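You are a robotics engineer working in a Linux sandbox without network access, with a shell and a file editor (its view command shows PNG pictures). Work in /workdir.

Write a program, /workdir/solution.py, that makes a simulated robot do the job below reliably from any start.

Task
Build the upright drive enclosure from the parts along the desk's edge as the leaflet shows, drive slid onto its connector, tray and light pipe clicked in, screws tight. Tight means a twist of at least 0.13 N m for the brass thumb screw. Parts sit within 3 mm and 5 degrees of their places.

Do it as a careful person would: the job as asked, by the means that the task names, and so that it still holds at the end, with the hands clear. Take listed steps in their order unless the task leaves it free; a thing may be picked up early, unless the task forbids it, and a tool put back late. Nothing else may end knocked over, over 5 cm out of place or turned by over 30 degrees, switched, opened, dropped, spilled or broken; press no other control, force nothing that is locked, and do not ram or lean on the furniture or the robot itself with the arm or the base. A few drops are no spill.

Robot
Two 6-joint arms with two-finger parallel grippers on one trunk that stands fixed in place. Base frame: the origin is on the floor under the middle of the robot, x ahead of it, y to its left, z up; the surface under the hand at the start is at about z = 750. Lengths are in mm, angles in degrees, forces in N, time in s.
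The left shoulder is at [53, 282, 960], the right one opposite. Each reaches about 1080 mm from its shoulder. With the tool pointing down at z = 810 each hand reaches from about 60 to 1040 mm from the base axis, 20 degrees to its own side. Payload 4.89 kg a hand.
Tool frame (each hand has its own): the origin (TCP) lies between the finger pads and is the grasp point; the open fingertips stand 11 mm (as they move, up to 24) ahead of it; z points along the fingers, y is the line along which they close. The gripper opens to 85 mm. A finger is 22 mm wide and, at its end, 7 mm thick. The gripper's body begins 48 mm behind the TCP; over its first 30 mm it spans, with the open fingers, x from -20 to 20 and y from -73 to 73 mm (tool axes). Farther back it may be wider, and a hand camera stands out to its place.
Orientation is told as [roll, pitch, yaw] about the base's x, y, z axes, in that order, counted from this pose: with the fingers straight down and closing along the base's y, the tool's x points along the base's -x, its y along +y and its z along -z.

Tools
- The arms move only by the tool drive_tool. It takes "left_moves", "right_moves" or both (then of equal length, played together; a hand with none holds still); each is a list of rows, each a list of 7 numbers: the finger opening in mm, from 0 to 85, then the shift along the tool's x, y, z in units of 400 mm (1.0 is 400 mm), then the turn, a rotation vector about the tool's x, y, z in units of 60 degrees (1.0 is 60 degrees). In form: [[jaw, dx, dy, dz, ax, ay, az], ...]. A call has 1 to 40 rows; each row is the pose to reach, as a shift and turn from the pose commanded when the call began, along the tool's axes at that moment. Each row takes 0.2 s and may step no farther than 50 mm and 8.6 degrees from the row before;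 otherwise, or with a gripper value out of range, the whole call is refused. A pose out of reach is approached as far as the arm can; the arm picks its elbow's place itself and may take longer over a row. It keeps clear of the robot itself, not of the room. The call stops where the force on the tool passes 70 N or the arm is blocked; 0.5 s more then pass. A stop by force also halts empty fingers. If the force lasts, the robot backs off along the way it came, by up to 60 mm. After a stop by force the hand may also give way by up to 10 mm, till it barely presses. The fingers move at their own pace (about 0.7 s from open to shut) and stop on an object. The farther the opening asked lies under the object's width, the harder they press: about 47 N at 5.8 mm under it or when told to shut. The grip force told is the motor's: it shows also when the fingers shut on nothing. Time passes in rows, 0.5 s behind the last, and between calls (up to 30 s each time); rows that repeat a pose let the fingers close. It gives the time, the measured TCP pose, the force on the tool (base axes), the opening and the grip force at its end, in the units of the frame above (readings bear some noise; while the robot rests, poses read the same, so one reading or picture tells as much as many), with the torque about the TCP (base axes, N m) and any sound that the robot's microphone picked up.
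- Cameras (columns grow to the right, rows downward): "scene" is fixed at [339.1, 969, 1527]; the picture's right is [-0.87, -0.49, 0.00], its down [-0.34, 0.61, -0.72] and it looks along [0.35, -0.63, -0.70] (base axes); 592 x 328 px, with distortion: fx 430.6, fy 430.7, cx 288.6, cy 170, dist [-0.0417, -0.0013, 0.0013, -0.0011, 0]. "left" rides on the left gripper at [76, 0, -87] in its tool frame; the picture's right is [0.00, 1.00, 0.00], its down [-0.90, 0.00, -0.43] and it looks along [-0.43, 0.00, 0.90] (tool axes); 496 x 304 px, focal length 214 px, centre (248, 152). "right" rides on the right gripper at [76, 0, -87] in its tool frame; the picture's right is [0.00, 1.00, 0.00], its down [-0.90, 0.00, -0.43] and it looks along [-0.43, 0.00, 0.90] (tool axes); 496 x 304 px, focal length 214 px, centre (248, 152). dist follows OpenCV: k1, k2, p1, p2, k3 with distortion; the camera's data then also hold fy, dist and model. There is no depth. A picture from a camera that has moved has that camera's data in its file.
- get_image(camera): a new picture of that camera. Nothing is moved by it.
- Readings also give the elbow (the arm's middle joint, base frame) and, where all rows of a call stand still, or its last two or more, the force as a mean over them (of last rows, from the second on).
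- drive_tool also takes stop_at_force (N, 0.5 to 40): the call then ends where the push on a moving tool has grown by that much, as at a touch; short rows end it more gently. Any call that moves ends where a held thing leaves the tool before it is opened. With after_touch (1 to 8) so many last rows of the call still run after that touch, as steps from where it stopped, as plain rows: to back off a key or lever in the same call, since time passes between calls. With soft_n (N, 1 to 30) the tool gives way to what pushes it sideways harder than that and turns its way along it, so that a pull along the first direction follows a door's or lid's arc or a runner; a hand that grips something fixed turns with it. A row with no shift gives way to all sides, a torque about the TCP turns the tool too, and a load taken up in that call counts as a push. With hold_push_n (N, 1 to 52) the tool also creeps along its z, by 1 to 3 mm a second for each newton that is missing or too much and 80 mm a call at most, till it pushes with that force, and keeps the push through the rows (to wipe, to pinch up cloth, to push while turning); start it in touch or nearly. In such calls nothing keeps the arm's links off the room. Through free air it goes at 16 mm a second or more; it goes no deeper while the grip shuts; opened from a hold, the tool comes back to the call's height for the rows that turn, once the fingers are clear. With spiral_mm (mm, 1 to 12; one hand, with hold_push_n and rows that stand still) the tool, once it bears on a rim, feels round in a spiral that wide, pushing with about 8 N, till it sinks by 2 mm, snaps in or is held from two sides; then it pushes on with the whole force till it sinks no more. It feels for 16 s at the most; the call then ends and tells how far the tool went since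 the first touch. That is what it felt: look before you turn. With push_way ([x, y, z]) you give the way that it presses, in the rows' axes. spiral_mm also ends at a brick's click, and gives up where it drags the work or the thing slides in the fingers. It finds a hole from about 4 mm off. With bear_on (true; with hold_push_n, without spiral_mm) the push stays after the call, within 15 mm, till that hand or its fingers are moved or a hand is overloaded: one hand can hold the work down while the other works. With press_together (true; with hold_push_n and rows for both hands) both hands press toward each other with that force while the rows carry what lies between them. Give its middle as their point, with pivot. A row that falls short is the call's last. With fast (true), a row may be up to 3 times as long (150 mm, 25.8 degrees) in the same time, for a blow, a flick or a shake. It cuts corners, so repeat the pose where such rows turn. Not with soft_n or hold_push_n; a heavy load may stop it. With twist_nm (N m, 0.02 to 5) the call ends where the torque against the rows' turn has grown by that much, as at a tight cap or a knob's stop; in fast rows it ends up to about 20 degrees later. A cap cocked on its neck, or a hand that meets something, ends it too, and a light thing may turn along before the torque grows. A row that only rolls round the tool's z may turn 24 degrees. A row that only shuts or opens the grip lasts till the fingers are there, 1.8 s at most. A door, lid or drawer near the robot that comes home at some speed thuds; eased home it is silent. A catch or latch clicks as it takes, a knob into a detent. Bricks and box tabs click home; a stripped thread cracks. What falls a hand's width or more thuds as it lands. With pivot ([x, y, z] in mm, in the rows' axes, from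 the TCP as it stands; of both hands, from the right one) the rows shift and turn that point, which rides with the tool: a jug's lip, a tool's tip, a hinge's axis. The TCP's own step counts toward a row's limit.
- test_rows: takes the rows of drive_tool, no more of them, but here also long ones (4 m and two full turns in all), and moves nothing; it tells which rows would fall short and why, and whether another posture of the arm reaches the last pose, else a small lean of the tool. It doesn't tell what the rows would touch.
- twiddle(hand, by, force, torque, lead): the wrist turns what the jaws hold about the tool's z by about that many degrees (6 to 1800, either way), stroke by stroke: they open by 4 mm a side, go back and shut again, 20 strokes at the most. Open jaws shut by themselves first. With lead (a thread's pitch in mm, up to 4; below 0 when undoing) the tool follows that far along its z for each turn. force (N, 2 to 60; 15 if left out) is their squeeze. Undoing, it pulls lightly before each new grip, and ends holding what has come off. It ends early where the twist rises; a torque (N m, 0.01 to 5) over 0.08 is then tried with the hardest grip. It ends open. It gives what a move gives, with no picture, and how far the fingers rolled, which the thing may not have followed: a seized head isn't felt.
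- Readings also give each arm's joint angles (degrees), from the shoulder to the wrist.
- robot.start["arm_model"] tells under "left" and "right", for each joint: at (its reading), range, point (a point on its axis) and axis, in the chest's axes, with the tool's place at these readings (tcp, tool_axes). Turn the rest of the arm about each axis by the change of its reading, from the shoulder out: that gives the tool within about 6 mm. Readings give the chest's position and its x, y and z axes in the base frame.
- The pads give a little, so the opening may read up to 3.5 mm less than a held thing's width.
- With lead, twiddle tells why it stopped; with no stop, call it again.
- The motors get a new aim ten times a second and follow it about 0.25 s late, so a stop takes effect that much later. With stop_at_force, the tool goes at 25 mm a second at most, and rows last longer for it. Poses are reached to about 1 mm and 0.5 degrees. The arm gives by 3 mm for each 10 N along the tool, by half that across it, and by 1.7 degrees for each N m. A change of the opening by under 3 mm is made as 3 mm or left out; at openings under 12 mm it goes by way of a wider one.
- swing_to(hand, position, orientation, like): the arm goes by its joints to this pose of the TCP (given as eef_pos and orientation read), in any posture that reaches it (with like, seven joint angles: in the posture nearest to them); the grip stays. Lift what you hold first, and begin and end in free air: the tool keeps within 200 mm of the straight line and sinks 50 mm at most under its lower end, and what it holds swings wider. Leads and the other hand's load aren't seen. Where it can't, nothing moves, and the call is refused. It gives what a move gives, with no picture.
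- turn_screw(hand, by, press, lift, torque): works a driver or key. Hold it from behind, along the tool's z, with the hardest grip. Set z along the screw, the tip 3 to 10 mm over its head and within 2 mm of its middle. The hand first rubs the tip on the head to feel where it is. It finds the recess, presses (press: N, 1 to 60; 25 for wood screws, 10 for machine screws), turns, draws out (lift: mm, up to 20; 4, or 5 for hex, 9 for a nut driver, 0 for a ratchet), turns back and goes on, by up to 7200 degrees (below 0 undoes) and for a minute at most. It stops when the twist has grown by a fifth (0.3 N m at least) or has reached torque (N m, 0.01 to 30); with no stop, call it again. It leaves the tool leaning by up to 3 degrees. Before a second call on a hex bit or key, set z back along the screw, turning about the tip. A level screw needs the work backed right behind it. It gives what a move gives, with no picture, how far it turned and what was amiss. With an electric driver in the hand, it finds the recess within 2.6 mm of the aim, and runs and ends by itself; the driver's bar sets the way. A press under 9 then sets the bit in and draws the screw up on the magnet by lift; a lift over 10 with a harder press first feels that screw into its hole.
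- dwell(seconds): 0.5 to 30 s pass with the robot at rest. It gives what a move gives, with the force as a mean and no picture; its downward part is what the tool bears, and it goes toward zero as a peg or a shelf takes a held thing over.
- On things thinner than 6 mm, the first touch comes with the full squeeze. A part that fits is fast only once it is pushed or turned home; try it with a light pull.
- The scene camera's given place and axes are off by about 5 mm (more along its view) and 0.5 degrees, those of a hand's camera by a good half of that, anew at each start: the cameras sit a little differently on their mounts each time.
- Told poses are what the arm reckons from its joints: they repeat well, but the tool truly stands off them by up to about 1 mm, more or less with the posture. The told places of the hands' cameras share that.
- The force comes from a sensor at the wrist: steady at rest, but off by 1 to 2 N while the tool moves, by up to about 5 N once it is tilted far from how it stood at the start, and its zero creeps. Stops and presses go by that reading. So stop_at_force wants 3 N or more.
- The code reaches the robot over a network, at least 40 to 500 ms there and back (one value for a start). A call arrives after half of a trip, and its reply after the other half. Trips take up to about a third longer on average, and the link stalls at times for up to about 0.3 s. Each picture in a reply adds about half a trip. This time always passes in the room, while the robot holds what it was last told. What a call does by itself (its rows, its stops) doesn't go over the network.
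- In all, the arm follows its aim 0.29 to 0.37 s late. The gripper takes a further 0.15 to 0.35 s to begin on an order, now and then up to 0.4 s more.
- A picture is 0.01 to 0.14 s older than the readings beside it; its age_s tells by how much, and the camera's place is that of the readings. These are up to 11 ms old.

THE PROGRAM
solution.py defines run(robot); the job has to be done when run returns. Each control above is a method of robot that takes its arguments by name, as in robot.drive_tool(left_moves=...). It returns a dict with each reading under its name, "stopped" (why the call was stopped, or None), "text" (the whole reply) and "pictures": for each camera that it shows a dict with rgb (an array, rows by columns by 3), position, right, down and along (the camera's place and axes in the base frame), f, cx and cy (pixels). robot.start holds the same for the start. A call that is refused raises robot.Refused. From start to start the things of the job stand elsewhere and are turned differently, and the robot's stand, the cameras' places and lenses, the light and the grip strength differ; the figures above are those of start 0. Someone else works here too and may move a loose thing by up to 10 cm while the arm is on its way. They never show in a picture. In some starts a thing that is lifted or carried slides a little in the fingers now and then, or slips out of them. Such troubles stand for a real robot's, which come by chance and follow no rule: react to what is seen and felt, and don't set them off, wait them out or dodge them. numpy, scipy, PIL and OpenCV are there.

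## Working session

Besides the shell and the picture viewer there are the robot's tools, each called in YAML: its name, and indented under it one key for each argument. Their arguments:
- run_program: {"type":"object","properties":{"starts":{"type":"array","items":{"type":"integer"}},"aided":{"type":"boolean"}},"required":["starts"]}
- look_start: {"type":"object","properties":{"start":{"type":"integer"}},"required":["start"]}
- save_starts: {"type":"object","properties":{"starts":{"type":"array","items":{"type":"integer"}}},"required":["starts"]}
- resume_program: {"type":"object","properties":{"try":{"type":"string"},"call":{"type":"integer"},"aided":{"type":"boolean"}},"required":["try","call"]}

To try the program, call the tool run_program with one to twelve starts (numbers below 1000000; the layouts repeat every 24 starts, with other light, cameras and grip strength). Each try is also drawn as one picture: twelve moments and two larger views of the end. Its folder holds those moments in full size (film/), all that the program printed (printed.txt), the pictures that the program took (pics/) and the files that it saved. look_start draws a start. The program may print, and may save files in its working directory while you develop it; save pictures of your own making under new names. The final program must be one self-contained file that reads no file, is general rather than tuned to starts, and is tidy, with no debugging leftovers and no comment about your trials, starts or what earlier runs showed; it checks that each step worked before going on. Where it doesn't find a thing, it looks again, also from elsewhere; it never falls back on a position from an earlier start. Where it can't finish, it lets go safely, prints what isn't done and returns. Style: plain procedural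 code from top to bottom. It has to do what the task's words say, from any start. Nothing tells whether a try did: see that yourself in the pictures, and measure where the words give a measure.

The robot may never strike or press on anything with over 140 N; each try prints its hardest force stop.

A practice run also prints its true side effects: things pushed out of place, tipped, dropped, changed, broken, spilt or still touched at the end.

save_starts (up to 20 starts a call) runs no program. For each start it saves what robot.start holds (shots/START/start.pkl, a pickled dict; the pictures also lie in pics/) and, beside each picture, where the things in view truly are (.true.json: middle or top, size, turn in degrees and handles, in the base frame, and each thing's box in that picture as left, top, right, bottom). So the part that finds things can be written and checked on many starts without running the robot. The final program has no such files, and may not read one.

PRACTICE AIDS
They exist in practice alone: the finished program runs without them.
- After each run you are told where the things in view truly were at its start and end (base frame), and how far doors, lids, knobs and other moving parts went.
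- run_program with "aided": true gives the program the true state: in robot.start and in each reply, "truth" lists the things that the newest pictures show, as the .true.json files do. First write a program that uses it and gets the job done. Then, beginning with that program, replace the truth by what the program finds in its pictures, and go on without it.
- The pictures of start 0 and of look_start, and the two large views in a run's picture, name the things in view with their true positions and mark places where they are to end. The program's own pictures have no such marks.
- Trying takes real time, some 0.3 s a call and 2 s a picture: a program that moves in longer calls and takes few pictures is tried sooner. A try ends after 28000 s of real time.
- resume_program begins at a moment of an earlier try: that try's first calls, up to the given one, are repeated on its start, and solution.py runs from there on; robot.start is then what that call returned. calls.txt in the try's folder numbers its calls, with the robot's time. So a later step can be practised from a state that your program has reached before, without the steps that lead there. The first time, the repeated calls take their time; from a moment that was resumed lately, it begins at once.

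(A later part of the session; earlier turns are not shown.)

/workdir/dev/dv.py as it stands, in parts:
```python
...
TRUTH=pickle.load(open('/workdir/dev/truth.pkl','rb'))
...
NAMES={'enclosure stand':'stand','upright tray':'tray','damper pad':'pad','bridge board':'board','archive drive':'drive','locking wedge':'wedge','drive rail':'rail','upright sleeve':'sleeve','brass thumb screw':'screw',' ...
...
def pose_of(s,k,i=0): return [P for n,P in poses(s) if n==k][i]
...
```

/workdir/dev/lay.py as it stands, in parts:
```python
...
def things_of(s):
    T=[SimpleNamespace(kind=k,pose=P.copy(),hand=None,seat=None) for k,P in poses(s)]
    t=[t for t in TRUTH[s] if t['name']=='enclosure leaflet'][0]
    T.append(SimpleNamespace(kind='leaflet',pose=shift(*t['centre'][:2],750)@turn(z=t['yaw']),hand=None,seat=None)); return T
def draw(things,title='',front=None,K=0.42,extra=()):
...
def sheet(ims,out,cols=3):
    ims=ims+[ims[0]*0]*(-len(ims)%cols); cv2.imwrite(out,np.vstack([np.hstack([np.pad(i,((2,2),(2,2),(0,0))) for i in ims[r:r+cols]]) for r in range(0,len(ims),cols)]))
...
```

View /workdir/v/lay.png

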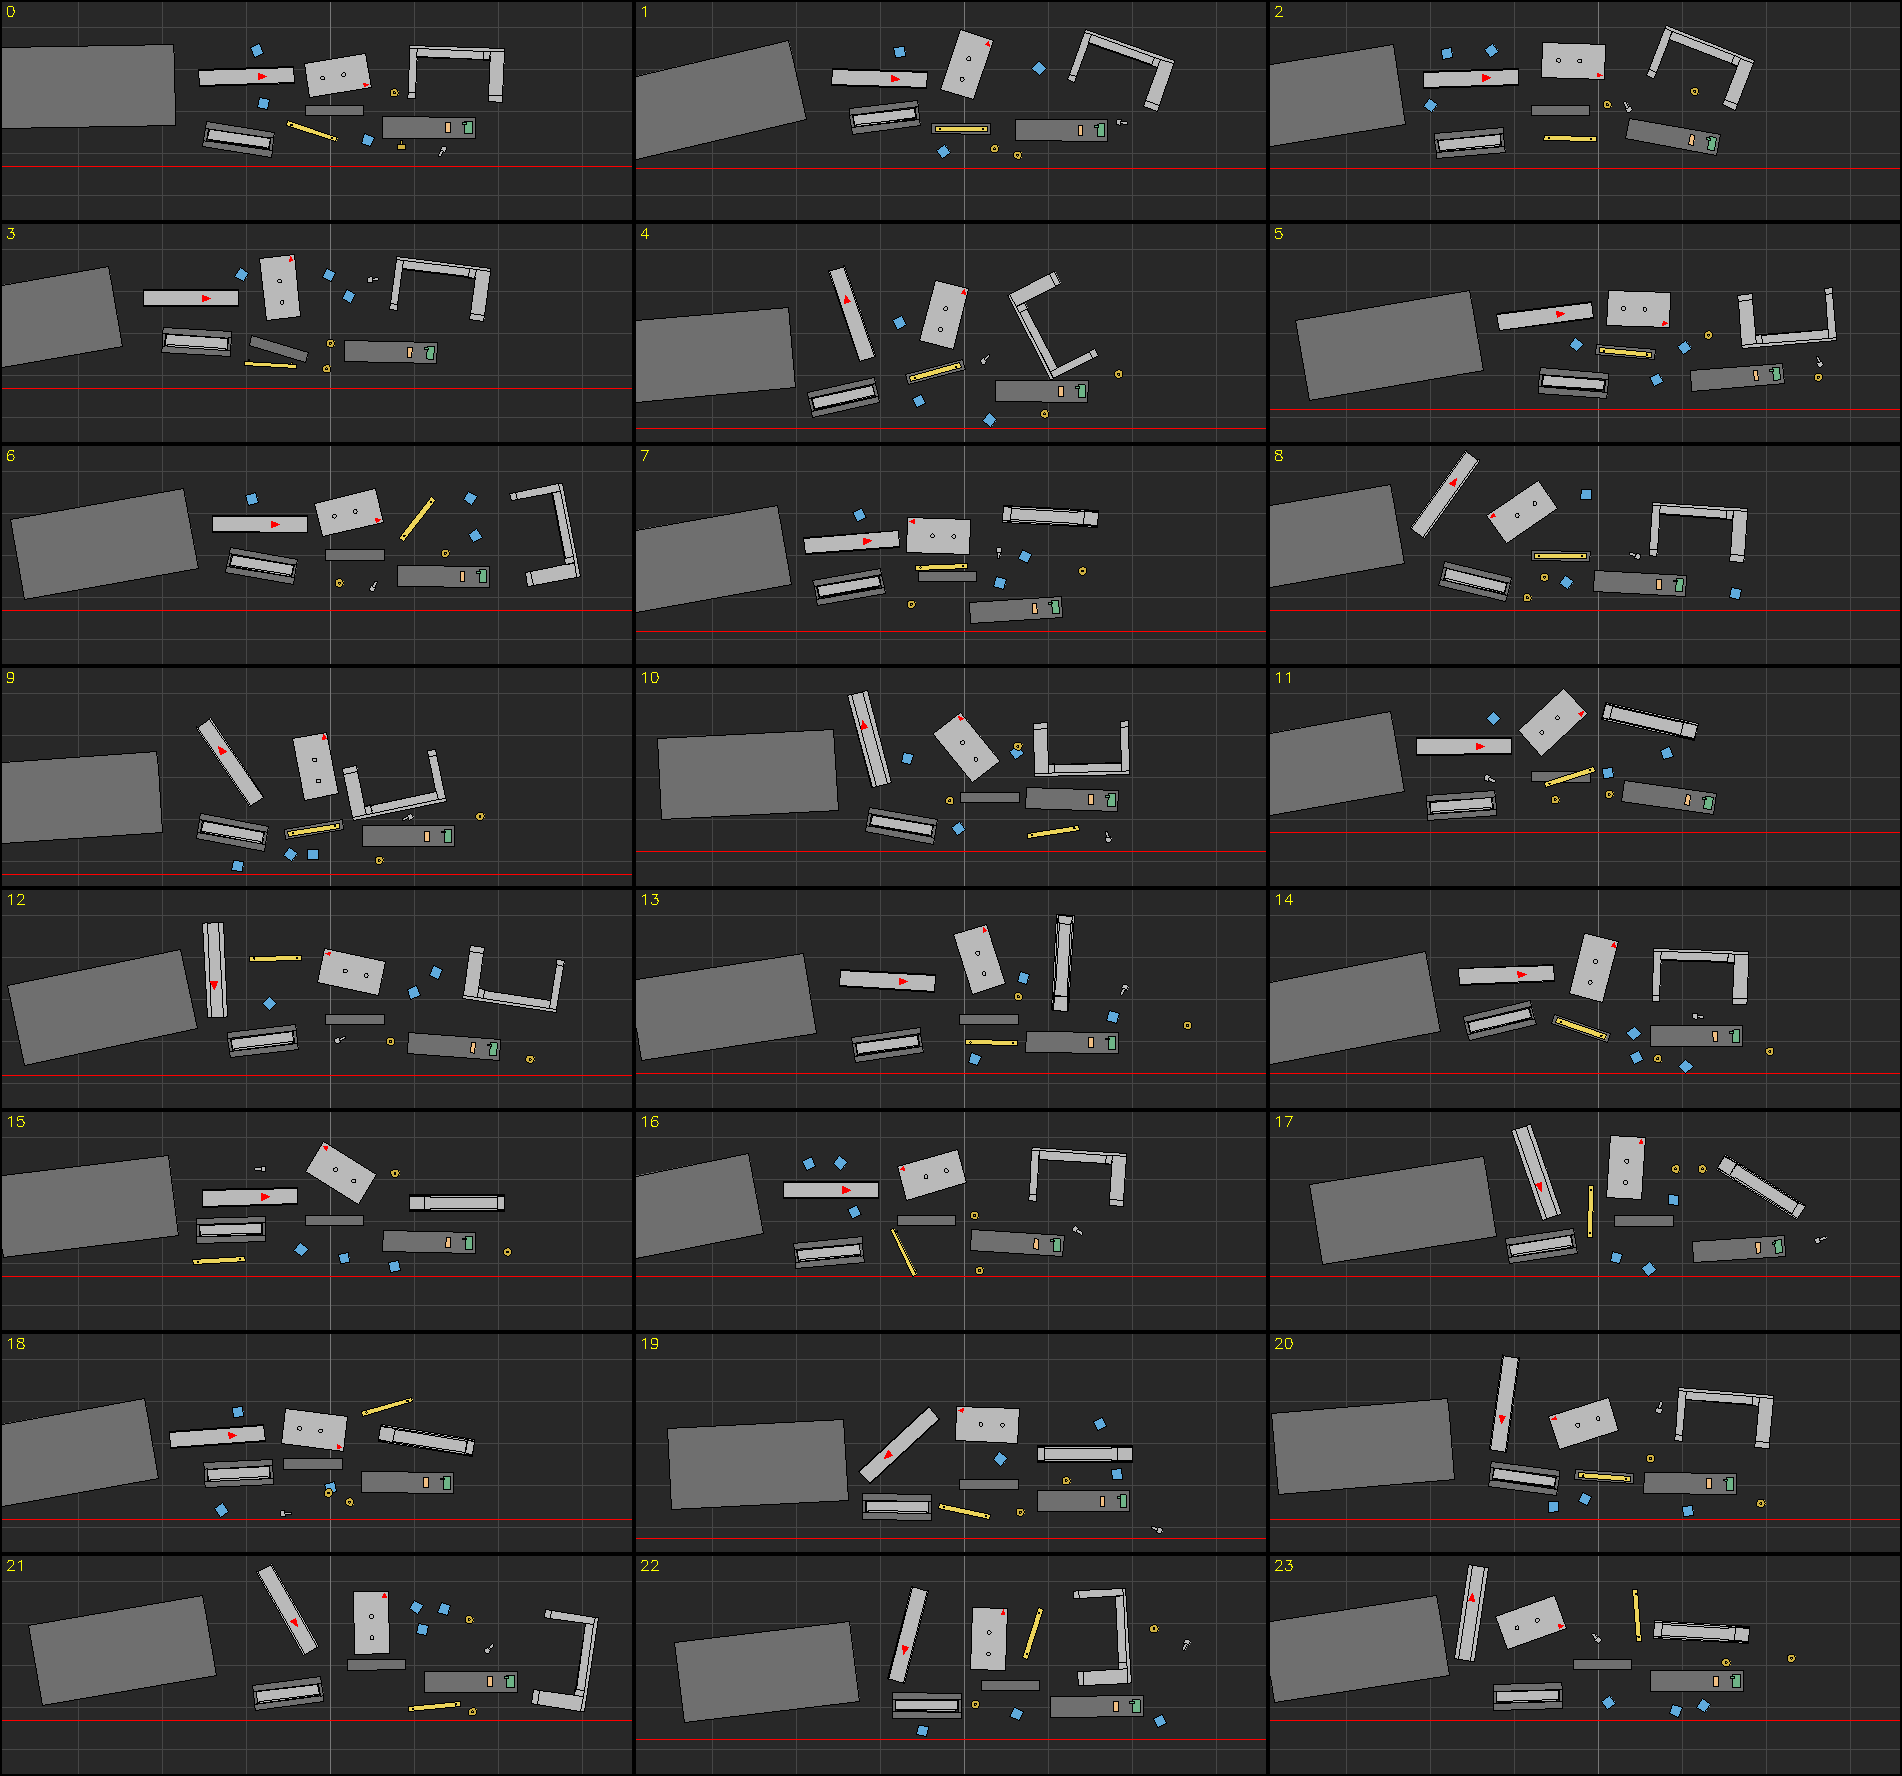

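```bash
cd /workdir
cat > /tmp/a.py <<'EOF'
from dv import *
import collections
d=collections.defaultdict(list); c=collections.defaultdict(list)
for s in range(24):
    for t in TRUTH[s]:
        if t['name'] in NAMES: d[NAMES[t['name']]].append((round(t['tilt']),round(t['foot_top_z'][0]-750)))
        elif 'size' in t and t['name']!='enclosure leaflet': c[t['name']].append((s,round(t['centre'][0]-max(t['size'][:2])/2),round(t['centre'][1]),round(t['foot_top_z'][1]-750)))
for k,v in d.items(): print(k,dict(collections.Counter(v)))
for k,v in c.items(): print(k,sorted(v,key=lambda a:a[1])[:4])
for k in 'board','wedge','drive':
    print(k,[tuple(np.r_[np.degrees(pose_of(s,k)[2,:2]),pose_of(s,k)[2,3]-750].round(1).tolist()) for s in range(0,24,2)])
EOF
dev/py /tmp/a.py; cat dev/x7.py dev/x8.py dev/x9b.py dev/x11.py
```

```text
stand {(0, 0): 19, (1, 0): 5}
pad {(0, 0): 72}
board {(87, 4): 24}
wedge {(0, 4): 24}
rail {(0, 0): 14, (0, 6): 8, (90, 0): 2}
sleeve {(0, 0): 14, (1, 0): 6, (4, 0): 4}
tray {(92, -4): 15, (0, 0): 7, (1, 0): 1, (90, 0): 1}
drive {(90, 4): 24}
screw {(0, 0): 45, (90, -3): 1, (0, 10): 2}
pipe {(90, 0): 24}
drive holder {(0, 0): 24}
rail holder {(0, 0): 24}
parts holder {(0, 0): 24}
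cutting mat [(4, 824, 101, 3), (19, 824, 1, 3), (10, 874, 1, 3), (13, 874, 1, 3)]
solid state drive [(19, 1015, 405, 7), (5, 1065, 355, 7), (10, 1065, 405, 7), (12, 1065, 405, 7)]
hard drive [(4, 862, 525, 26), (9, 862, 525, 26), (19, 862, 425, 26), (5, 902, 570, 26)]
enclosure tray [(4, 958, 103, 34), (19, 958, 3, 34), (9, 970, 158, 34), (14, 1004, 66, 34)]
screwdriver [(4, 898, -249, 17), (9, 898, -249, 17), (19, 898, -349, 17), (5, 948, -399, 17)]
square usb plug [(4, 940, -381, 12), (9, 940, -381, 12), (19, 940, -481, 12), (5, 990, -531, 12)]
enclosure sleeve [(4, 962, -113, 39), (19, 962, -213, 39), (9, 990, -57, 39), (7, 1012, -113, 39)]
screw dish [(4, 1025, -350, 13), (9, 1025, -350, 13), (7, 1075, -350, 13), (18, 1075, -350, 13)]
paint brush [(4, 910, -675, 17), (9, 910, -675, 17), (7, 960, -675, 17), (18, 960, -675, 17)]
screw box [(9, 1022, -465, 18), (10, 1071, -565, 18), (12, 1071, -565, 18), (7, 1072, -465, 18)]
board [(-2.7, -0.1, 3.7), (-2.7, 0.1, 4.2), (-2.2, 0.1, 3.3), (-2.7, 0.1, 3.6), (-2.6, 0.1, 4.1), (-2.8, -0.1, 4.4), (-2.7, 0.4, 3.6), (-2.3, -0.6, 2.8), (-2.5, 0.2, 4.0), (-2.9, -0.2, 3.7), (-2.6, -0.3, 4.3), (-2.9, 1.0, 4.7)]
wedge [(0.0, 0.1, 3.9), (-0.1, 0.2, 3.9), (0.1, -0.3, 3.0), (0.0, 0.2, 3.4), (0.2, 0.1, 3.8), (0.1, 0.1, 3.8), (-0.0, -0.1, 3.6), (0.2, 0.0, 2.9), (0.1, 0.0, 3.8), (-0.3, -0.1, 3.4), (-0.1, 0.0, 4.0), (-0.0, -0.0, 4.7)]
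drive [(0.1, -0.0, 3.4), (-0.0, -0.2, 3.5), (0.0, -0.4, 3.6), (-0.1, -1.0, 3.7), (-0.1, -0.4, 3.3), (-0.0, -0.0, 2.8), (-0.0, -0.5, 3.8), (-0.1, -0.3, 3.5), (-0.1, -0.3, 3.6), (0.2, -1.3, 4.3), (-0.1, -0.3, 3.2), (0.0, 0.0, 3.1)]
def run(robot):
    begin(robot, resume='020_start18/mark_screw_over.pkl'); R, L = 'right', 'left'
    s, c = the('sleeve'), the('screw', 0)
    T = shift(1.8, 0, 0) @ tool(R); settle(R, T, T[:3, 3]); look(R); tru('thumb', 'upright')
    down(R, 16, 5, 2); print(rel(c, s)); look(R); tru('thumb')
    push(R, 6, 6); print(rel(c, s)); look(R); tru('thumb'); mark('screw_in'); print(state.reading['text'])
    for a in -1, 1, 1:
        T = tool(R); drive(R, [T @ turn(z=a * 20 * i) for i in range(1, 8)], hold_push_n=5, twist_nm=0.15); tell('turned', R); look(R); tru('thumb')
    mark('started')
    move(R, shift(z=3) @ tool(R), 1, stop_at_force=5); tell('pulled', R); look(R); tru('thumb')
def run(robot):
    begin(robot, resume='021_start18/mark_started.pkl'); R, L = 'right', 'left'
    s, c = the('sleeve'), the('screw', 0)
    for i in range(3):
        note(state.robot.twiddle(hand=R, by=1800, torque=0.2, lead=0.8)); tell('twiddle', R); look(R); tru('thumb', 'upright sl')
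        print({k: v for k, v in state.reading.items() if not k.startswith(('left', 'right', 'chest', 'truth', 'text', 'pict'))})
    c.hand = None; state.jaws[R] = 35; set_jaws(R, 35); move(R, shift(z=50) @ tool(R)); mark('screw1')
def run(robot):
    begin(robot, resume='023_start18/mark_pipe_held.pkl'); R, L = 'right', 'left'
    s, p = the('sleeve'), the('pipe'); the('screw').pose = s.pose @ shift(104, 0, 120.3)
    base = [s, the('tray'), the('stand'), the('screw'), the('board'), the('drive'), the('wedge'), the('rail')] + [the('pad', i) for i in range(3)]
    V = []
    for yaw in -90, 0:
        travel(L, eye_pose(L, carry(s.pose, np.array([68, 0, 120])), yaw, 170, 45, 20)); V.append(look(L))
    refit2(base, V, (4, 4, .7, .1, .1, 2)); print(step_of(s.pose)); tru('upright sl')
    seat = shift(68, 0, 120) @ turn(z=60); P = s.pose @ shift(z=45) @ seat; travel(L, P @ inv(p.in_hand)); xhover(L, seat, base, 18, point=(0, 0, -15)); look(L); tru('pipe'); mark('pipe_over')
    down(L, 16, 5, 2); print(rel(p, s)); look(L); tru('pipe')
    push(L, 6, 5); print(rel(p, s)); look(L); tru('pipe'); push(L, 1, 3); xdrop(L, 27, 30); look(L); tru('pipe'); mark('pipe_in')
    move(L, shift(z=25) @ tool(L)); set_jaws(L, 0); T = s.pose @ G((68, 0, 148), 60, 0); move(L, shift(z=10) @ T); settle(L, T, T[:3, 3]); look(L)
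    down(L, 20, 5, 2); look(L); tru('pipe')
    for n in 10, 20, 30, 45: push(L, n, 6)
    move(L, shift(z=40) @ tool(L)); look(L); tru('pipe', 'upright sl'); mark('pipe')
def run(robot):
    begin(robot, resume='014_start18/mark_pad1.pkl'); R, L = 'right', 'left'
    stand, tray = the('stand'), the('tray'); base = [tray, stand, the('pad', 0)]; p = the('pad', 1); print(rel(p, tray))
    def rub(x, way):
        set_jaws(L, 0); T = tray.pose @ G((x - 2 * way[0], -1.5 * way[1], 23), 0, 0); travel(L, shift(z=40) @ T); move(L, T, 8, stop_at_force=6); settle(L, T, T[:3, 3])
        down(L, 12, 5, 1.5); T = tool(L); print((inv(tray.pose) @ T)[:3, 3] - (0, 0, fingertip(0)))
        drive(L, [shift(*tray.pose[:3, :3] @ way * min(3.5, max(0, i - 3) * .5)) @ T for i in range(14)], hold_push_n=5); tell('rubbed', L); print((inv(tray.pose) @ tool(L))[:3, 3] - (0, 0, fingertip(0)))
        move(L, shift(z=50) @ tool(L)); set_jaws(L, 60); p.pose = tray.pose @ shift(x, 0, 4); v = refit(base, L); refit([p], L, (1.5, 1.5, 1.5, 3, 3, 3), v=v); print(rel(p, tray)); tru('pad')
    rub(-10, np.array([-1., 0, 0])); base.append(p)
    p = the('pad', 2); g = G((0, 0, 6), -90, 24, 8)
    xpick(L, p, g, 24, up=60, back=45)
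    seat = shift(-62.3, 1.4, 4) @ turn(z=-90)
    xhover(L, seat, base, 28, far=(0, 0, 70)); v = refit(base, L); xhover(L, seat, base, 19.5); look(L); tru('pad'); mark('pad_over'); xdrop(L, 34, 40); p.pose = tray.pose @ seat
    v = refit(base, L); refit([p], L, (1.5, 1.5, 1.5, 3, 3, 3), v=v); print(rel(p, tray), (inv(tray.pose) @ p.pose)[:3, 2]); tru('pad', 'upright tray'); mark('pad_dropped')
```

```bash
cd /workdir && grep -v "true" runs/021_start18/printed.txt | cut -c1-260 | head -60; grep -h -o "heard[^.]*" runs/0[12]*/printed.txt | sort | uniq -c; grep -v "true" runs/025_start18/printed.txt | cut -c1-220 | head -30
```

```text
342 down 649.3 [821.3, -124.0, 919.9] [0.0, 1.0, -0.7] F [-1.0, -0.6, -0.2] [0.05, -0.19, -0.01] w 19.7 46.8 stopped in row 9 (right hand): force
[103.91   1.51 123.61   0.25   0.14  -0.16]
344 push 651.4 [821.3, -124.0, 919.9] [0.0, 1.0, -0.7] F [-2.0, -0.4, 4.7] [-0.03, -0.11, 0.0] w 19.7 47.1
[103.91   1.51 123.61   0.25   0.14  -0.16]
MARK screw_in 345
t: 651.4
left_eef_pos: [450.8, 469.6, 1080.2]
left_orientation: [-0.4, -0.3, -0.1]
left_force: [0.3, 0.6, 0.0]
left_mean force: [0.07, 0.8, -0.03]
left_torque: [-0.13, 0.06, 0.0]
left_gripper_width: 56.1
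left_finger_force: 0.0
left_joint angles: [-27.4, -16.4, 0.0, 113.1, 96.8, 89.6, -27.5]
left_elbow: [-43.0, 359.0, 1368.0]
right_eef_pos: [821.3, -124.0, 919.9]
right_orientation: [0.0, 1.0, -0.7]
right_force: [-2.0, -0.4, 4.7]
right_mean force: [-2.13, -0.59, 5.41]
right_torque: [-0.03, -0.11, 0.0]
right_gripper_width: 19.7
right_finger_force: 47.1
right_joint angles: [11.7, 49.8, 0.0, 50.7, 99.5, 89.7, 12.4]
right_elbow: [375.9, -347.0, 1235.2]
right joints allow a turn about the tool's z of: [160.0, -180.0]
chest position: [-0.2, 0.0, 960.1]
chest axes: [[1.0, 0.0, 0.0002], [0.0, 1.0, 0.0], [-0.0002, 0.0, 1.0]]
346 turned 652.6 [821.2, -124.2, 919.1] [0.5, 1.3, 4.7] F [-1.4, 0.4, -1.4] [-0.01, -0.14, 0.03] w 19.0 46.9 stopped in row 2 (right hand): the torque grew by the amount asked; the commanded pose is now the measured one
348 turned 654.9 [821.2, -124.1, 918.6] [-0.9, -0.6, -135.4] F [-3.0, -1.1, 4.3] [0.15, -0.07, 0.04] w 19.0 46.4
350 turned 656.3 [820.9, -124.2, 918.6] [-0.7, -0.9, -164.1] F [-4.2, 1.6, 4.6] [0.19, -0.2, 0.04] w 19.0 46.7 right hand out of reach, approached as far as the arm can: row 2 (row 2: joint 6 at its end (1 is at the shoulder); short by 0.0 mm and 11.0 degrees)
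MARK started 351
352 pulled 658.0 [821.0, -124.2, 918.6] [-0.8, -1.1, -164.1] F [-2.9, 2.7, 0.9] [0.17, -0.14, 0.05] w 19.0 46.2
      4 heard: snap
  refit 209 tray [-0.14  1.04  0.05 -0.03  0.15 -0.11] 0.72
215 hold 398.5 [821.1, -127.1, 891.9] [-0.2, -30.1, 89.6] F [-2.2, -2.5, 0.0] [0.05, -0.11, 0.03] w 34.3 47.0
MARK held 215
216 push 401.2 [821.2, -2.5, 869.2] [-0.4, 0.1, -90.4] F [0.3, 4.1, -5.0] [0.13, 0.01, -0.01] w 25.8 46.5
    [-13.05  -1.4   14.14  -0.47  -0.22  -0.14] [0. 0. 0.] [-2.2 -2.1  0.1]
217 push 404.0 [821.0, -3.3, 869.3] [-0.3, 0.4, -90.4] F [1.2, 9.7, -4.2] [0.4, -0.05, -0.01] w 25.8 46.5
    [-12.75  -1.43  14.24  -0.37   0.08  -0.14] [ 0.2 -0.7 -0.2] [-0.2 -4.  -0.3]
218 push 406.7 [821.2, -7.4, 869.0] [-0.4, -0.4, -90.4] F [0.0, 11.3, -4.3] [0.42, 0.0, -0.02] w 25.8 46.6
    [-7.32 -1.38 13.96 -0.47 -0.72 -0.14] [ 0.  -1.9 -0.1] [-1.1 -6.7 -0.1]
219 push 409.4 [821.6, -9.9, 869.0] [-0.4, -0.1, -90.2] F [-0.6, 16.4, -5.3] [0.51, -0.02, 0.01] w 25.8 46.1
    [-5.32 -0.97 13.95 -0.47 -0.42  0.06] [ 0.3 -3.9 -0.2] [ -1.  -11.6   0.3]
220 push 412.1 [821.9, -12.0, 869.6] [-0.4, 0.2, -90.1] F [0.0, 22.7, -4.0] [0.58, 0.0, 0.01] w 25.8 46.9
    [-3.72 -0.66 14.55 -0.47 -0.13  0.16] [ 0.6 -5.4  0.1] [ -0.7 -15.5   0.7]
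221 push 414.8 [822.5, -13.7, 869.6] [-0.7, 0.1, -90.1] F [-1.4, 26.1, -3.2] [0.73, -0.02, -0.07] w 25.8 46.4
    [-1.85 -0.55 14.56 -0.77 -0.23  0.16] [ 1.  -7.   0.1] [ -0.9 -19.8   0.2]
222 push 417.6 [822.5, -15.7, 869.7] [-0.4, 0.1, -90.2] F [-0.4, 29.5, -2.0] [0.91, 0.01, -0.03] w 25.8 46.7
    [ 0.14 -0.04 14.66 -0.47 -0.22  0.06] [ 0.6 -8.7 -0.1] [ -1.5 -23.3   0.6]
223 push 420.3 [822.5, -18.2, 869.3] [-0.5, -0.5, -90.0] F [-1.2, 35.4, -2.1] [0.74, 0.06, -0.1] w 25.8 46.5 heard: snap
    [ 3.65 -0.19 14.27 -0.56 -0.83  0.26] [  1.2 -11.    0. ] [  0.2 -28.2  -0.1]
```

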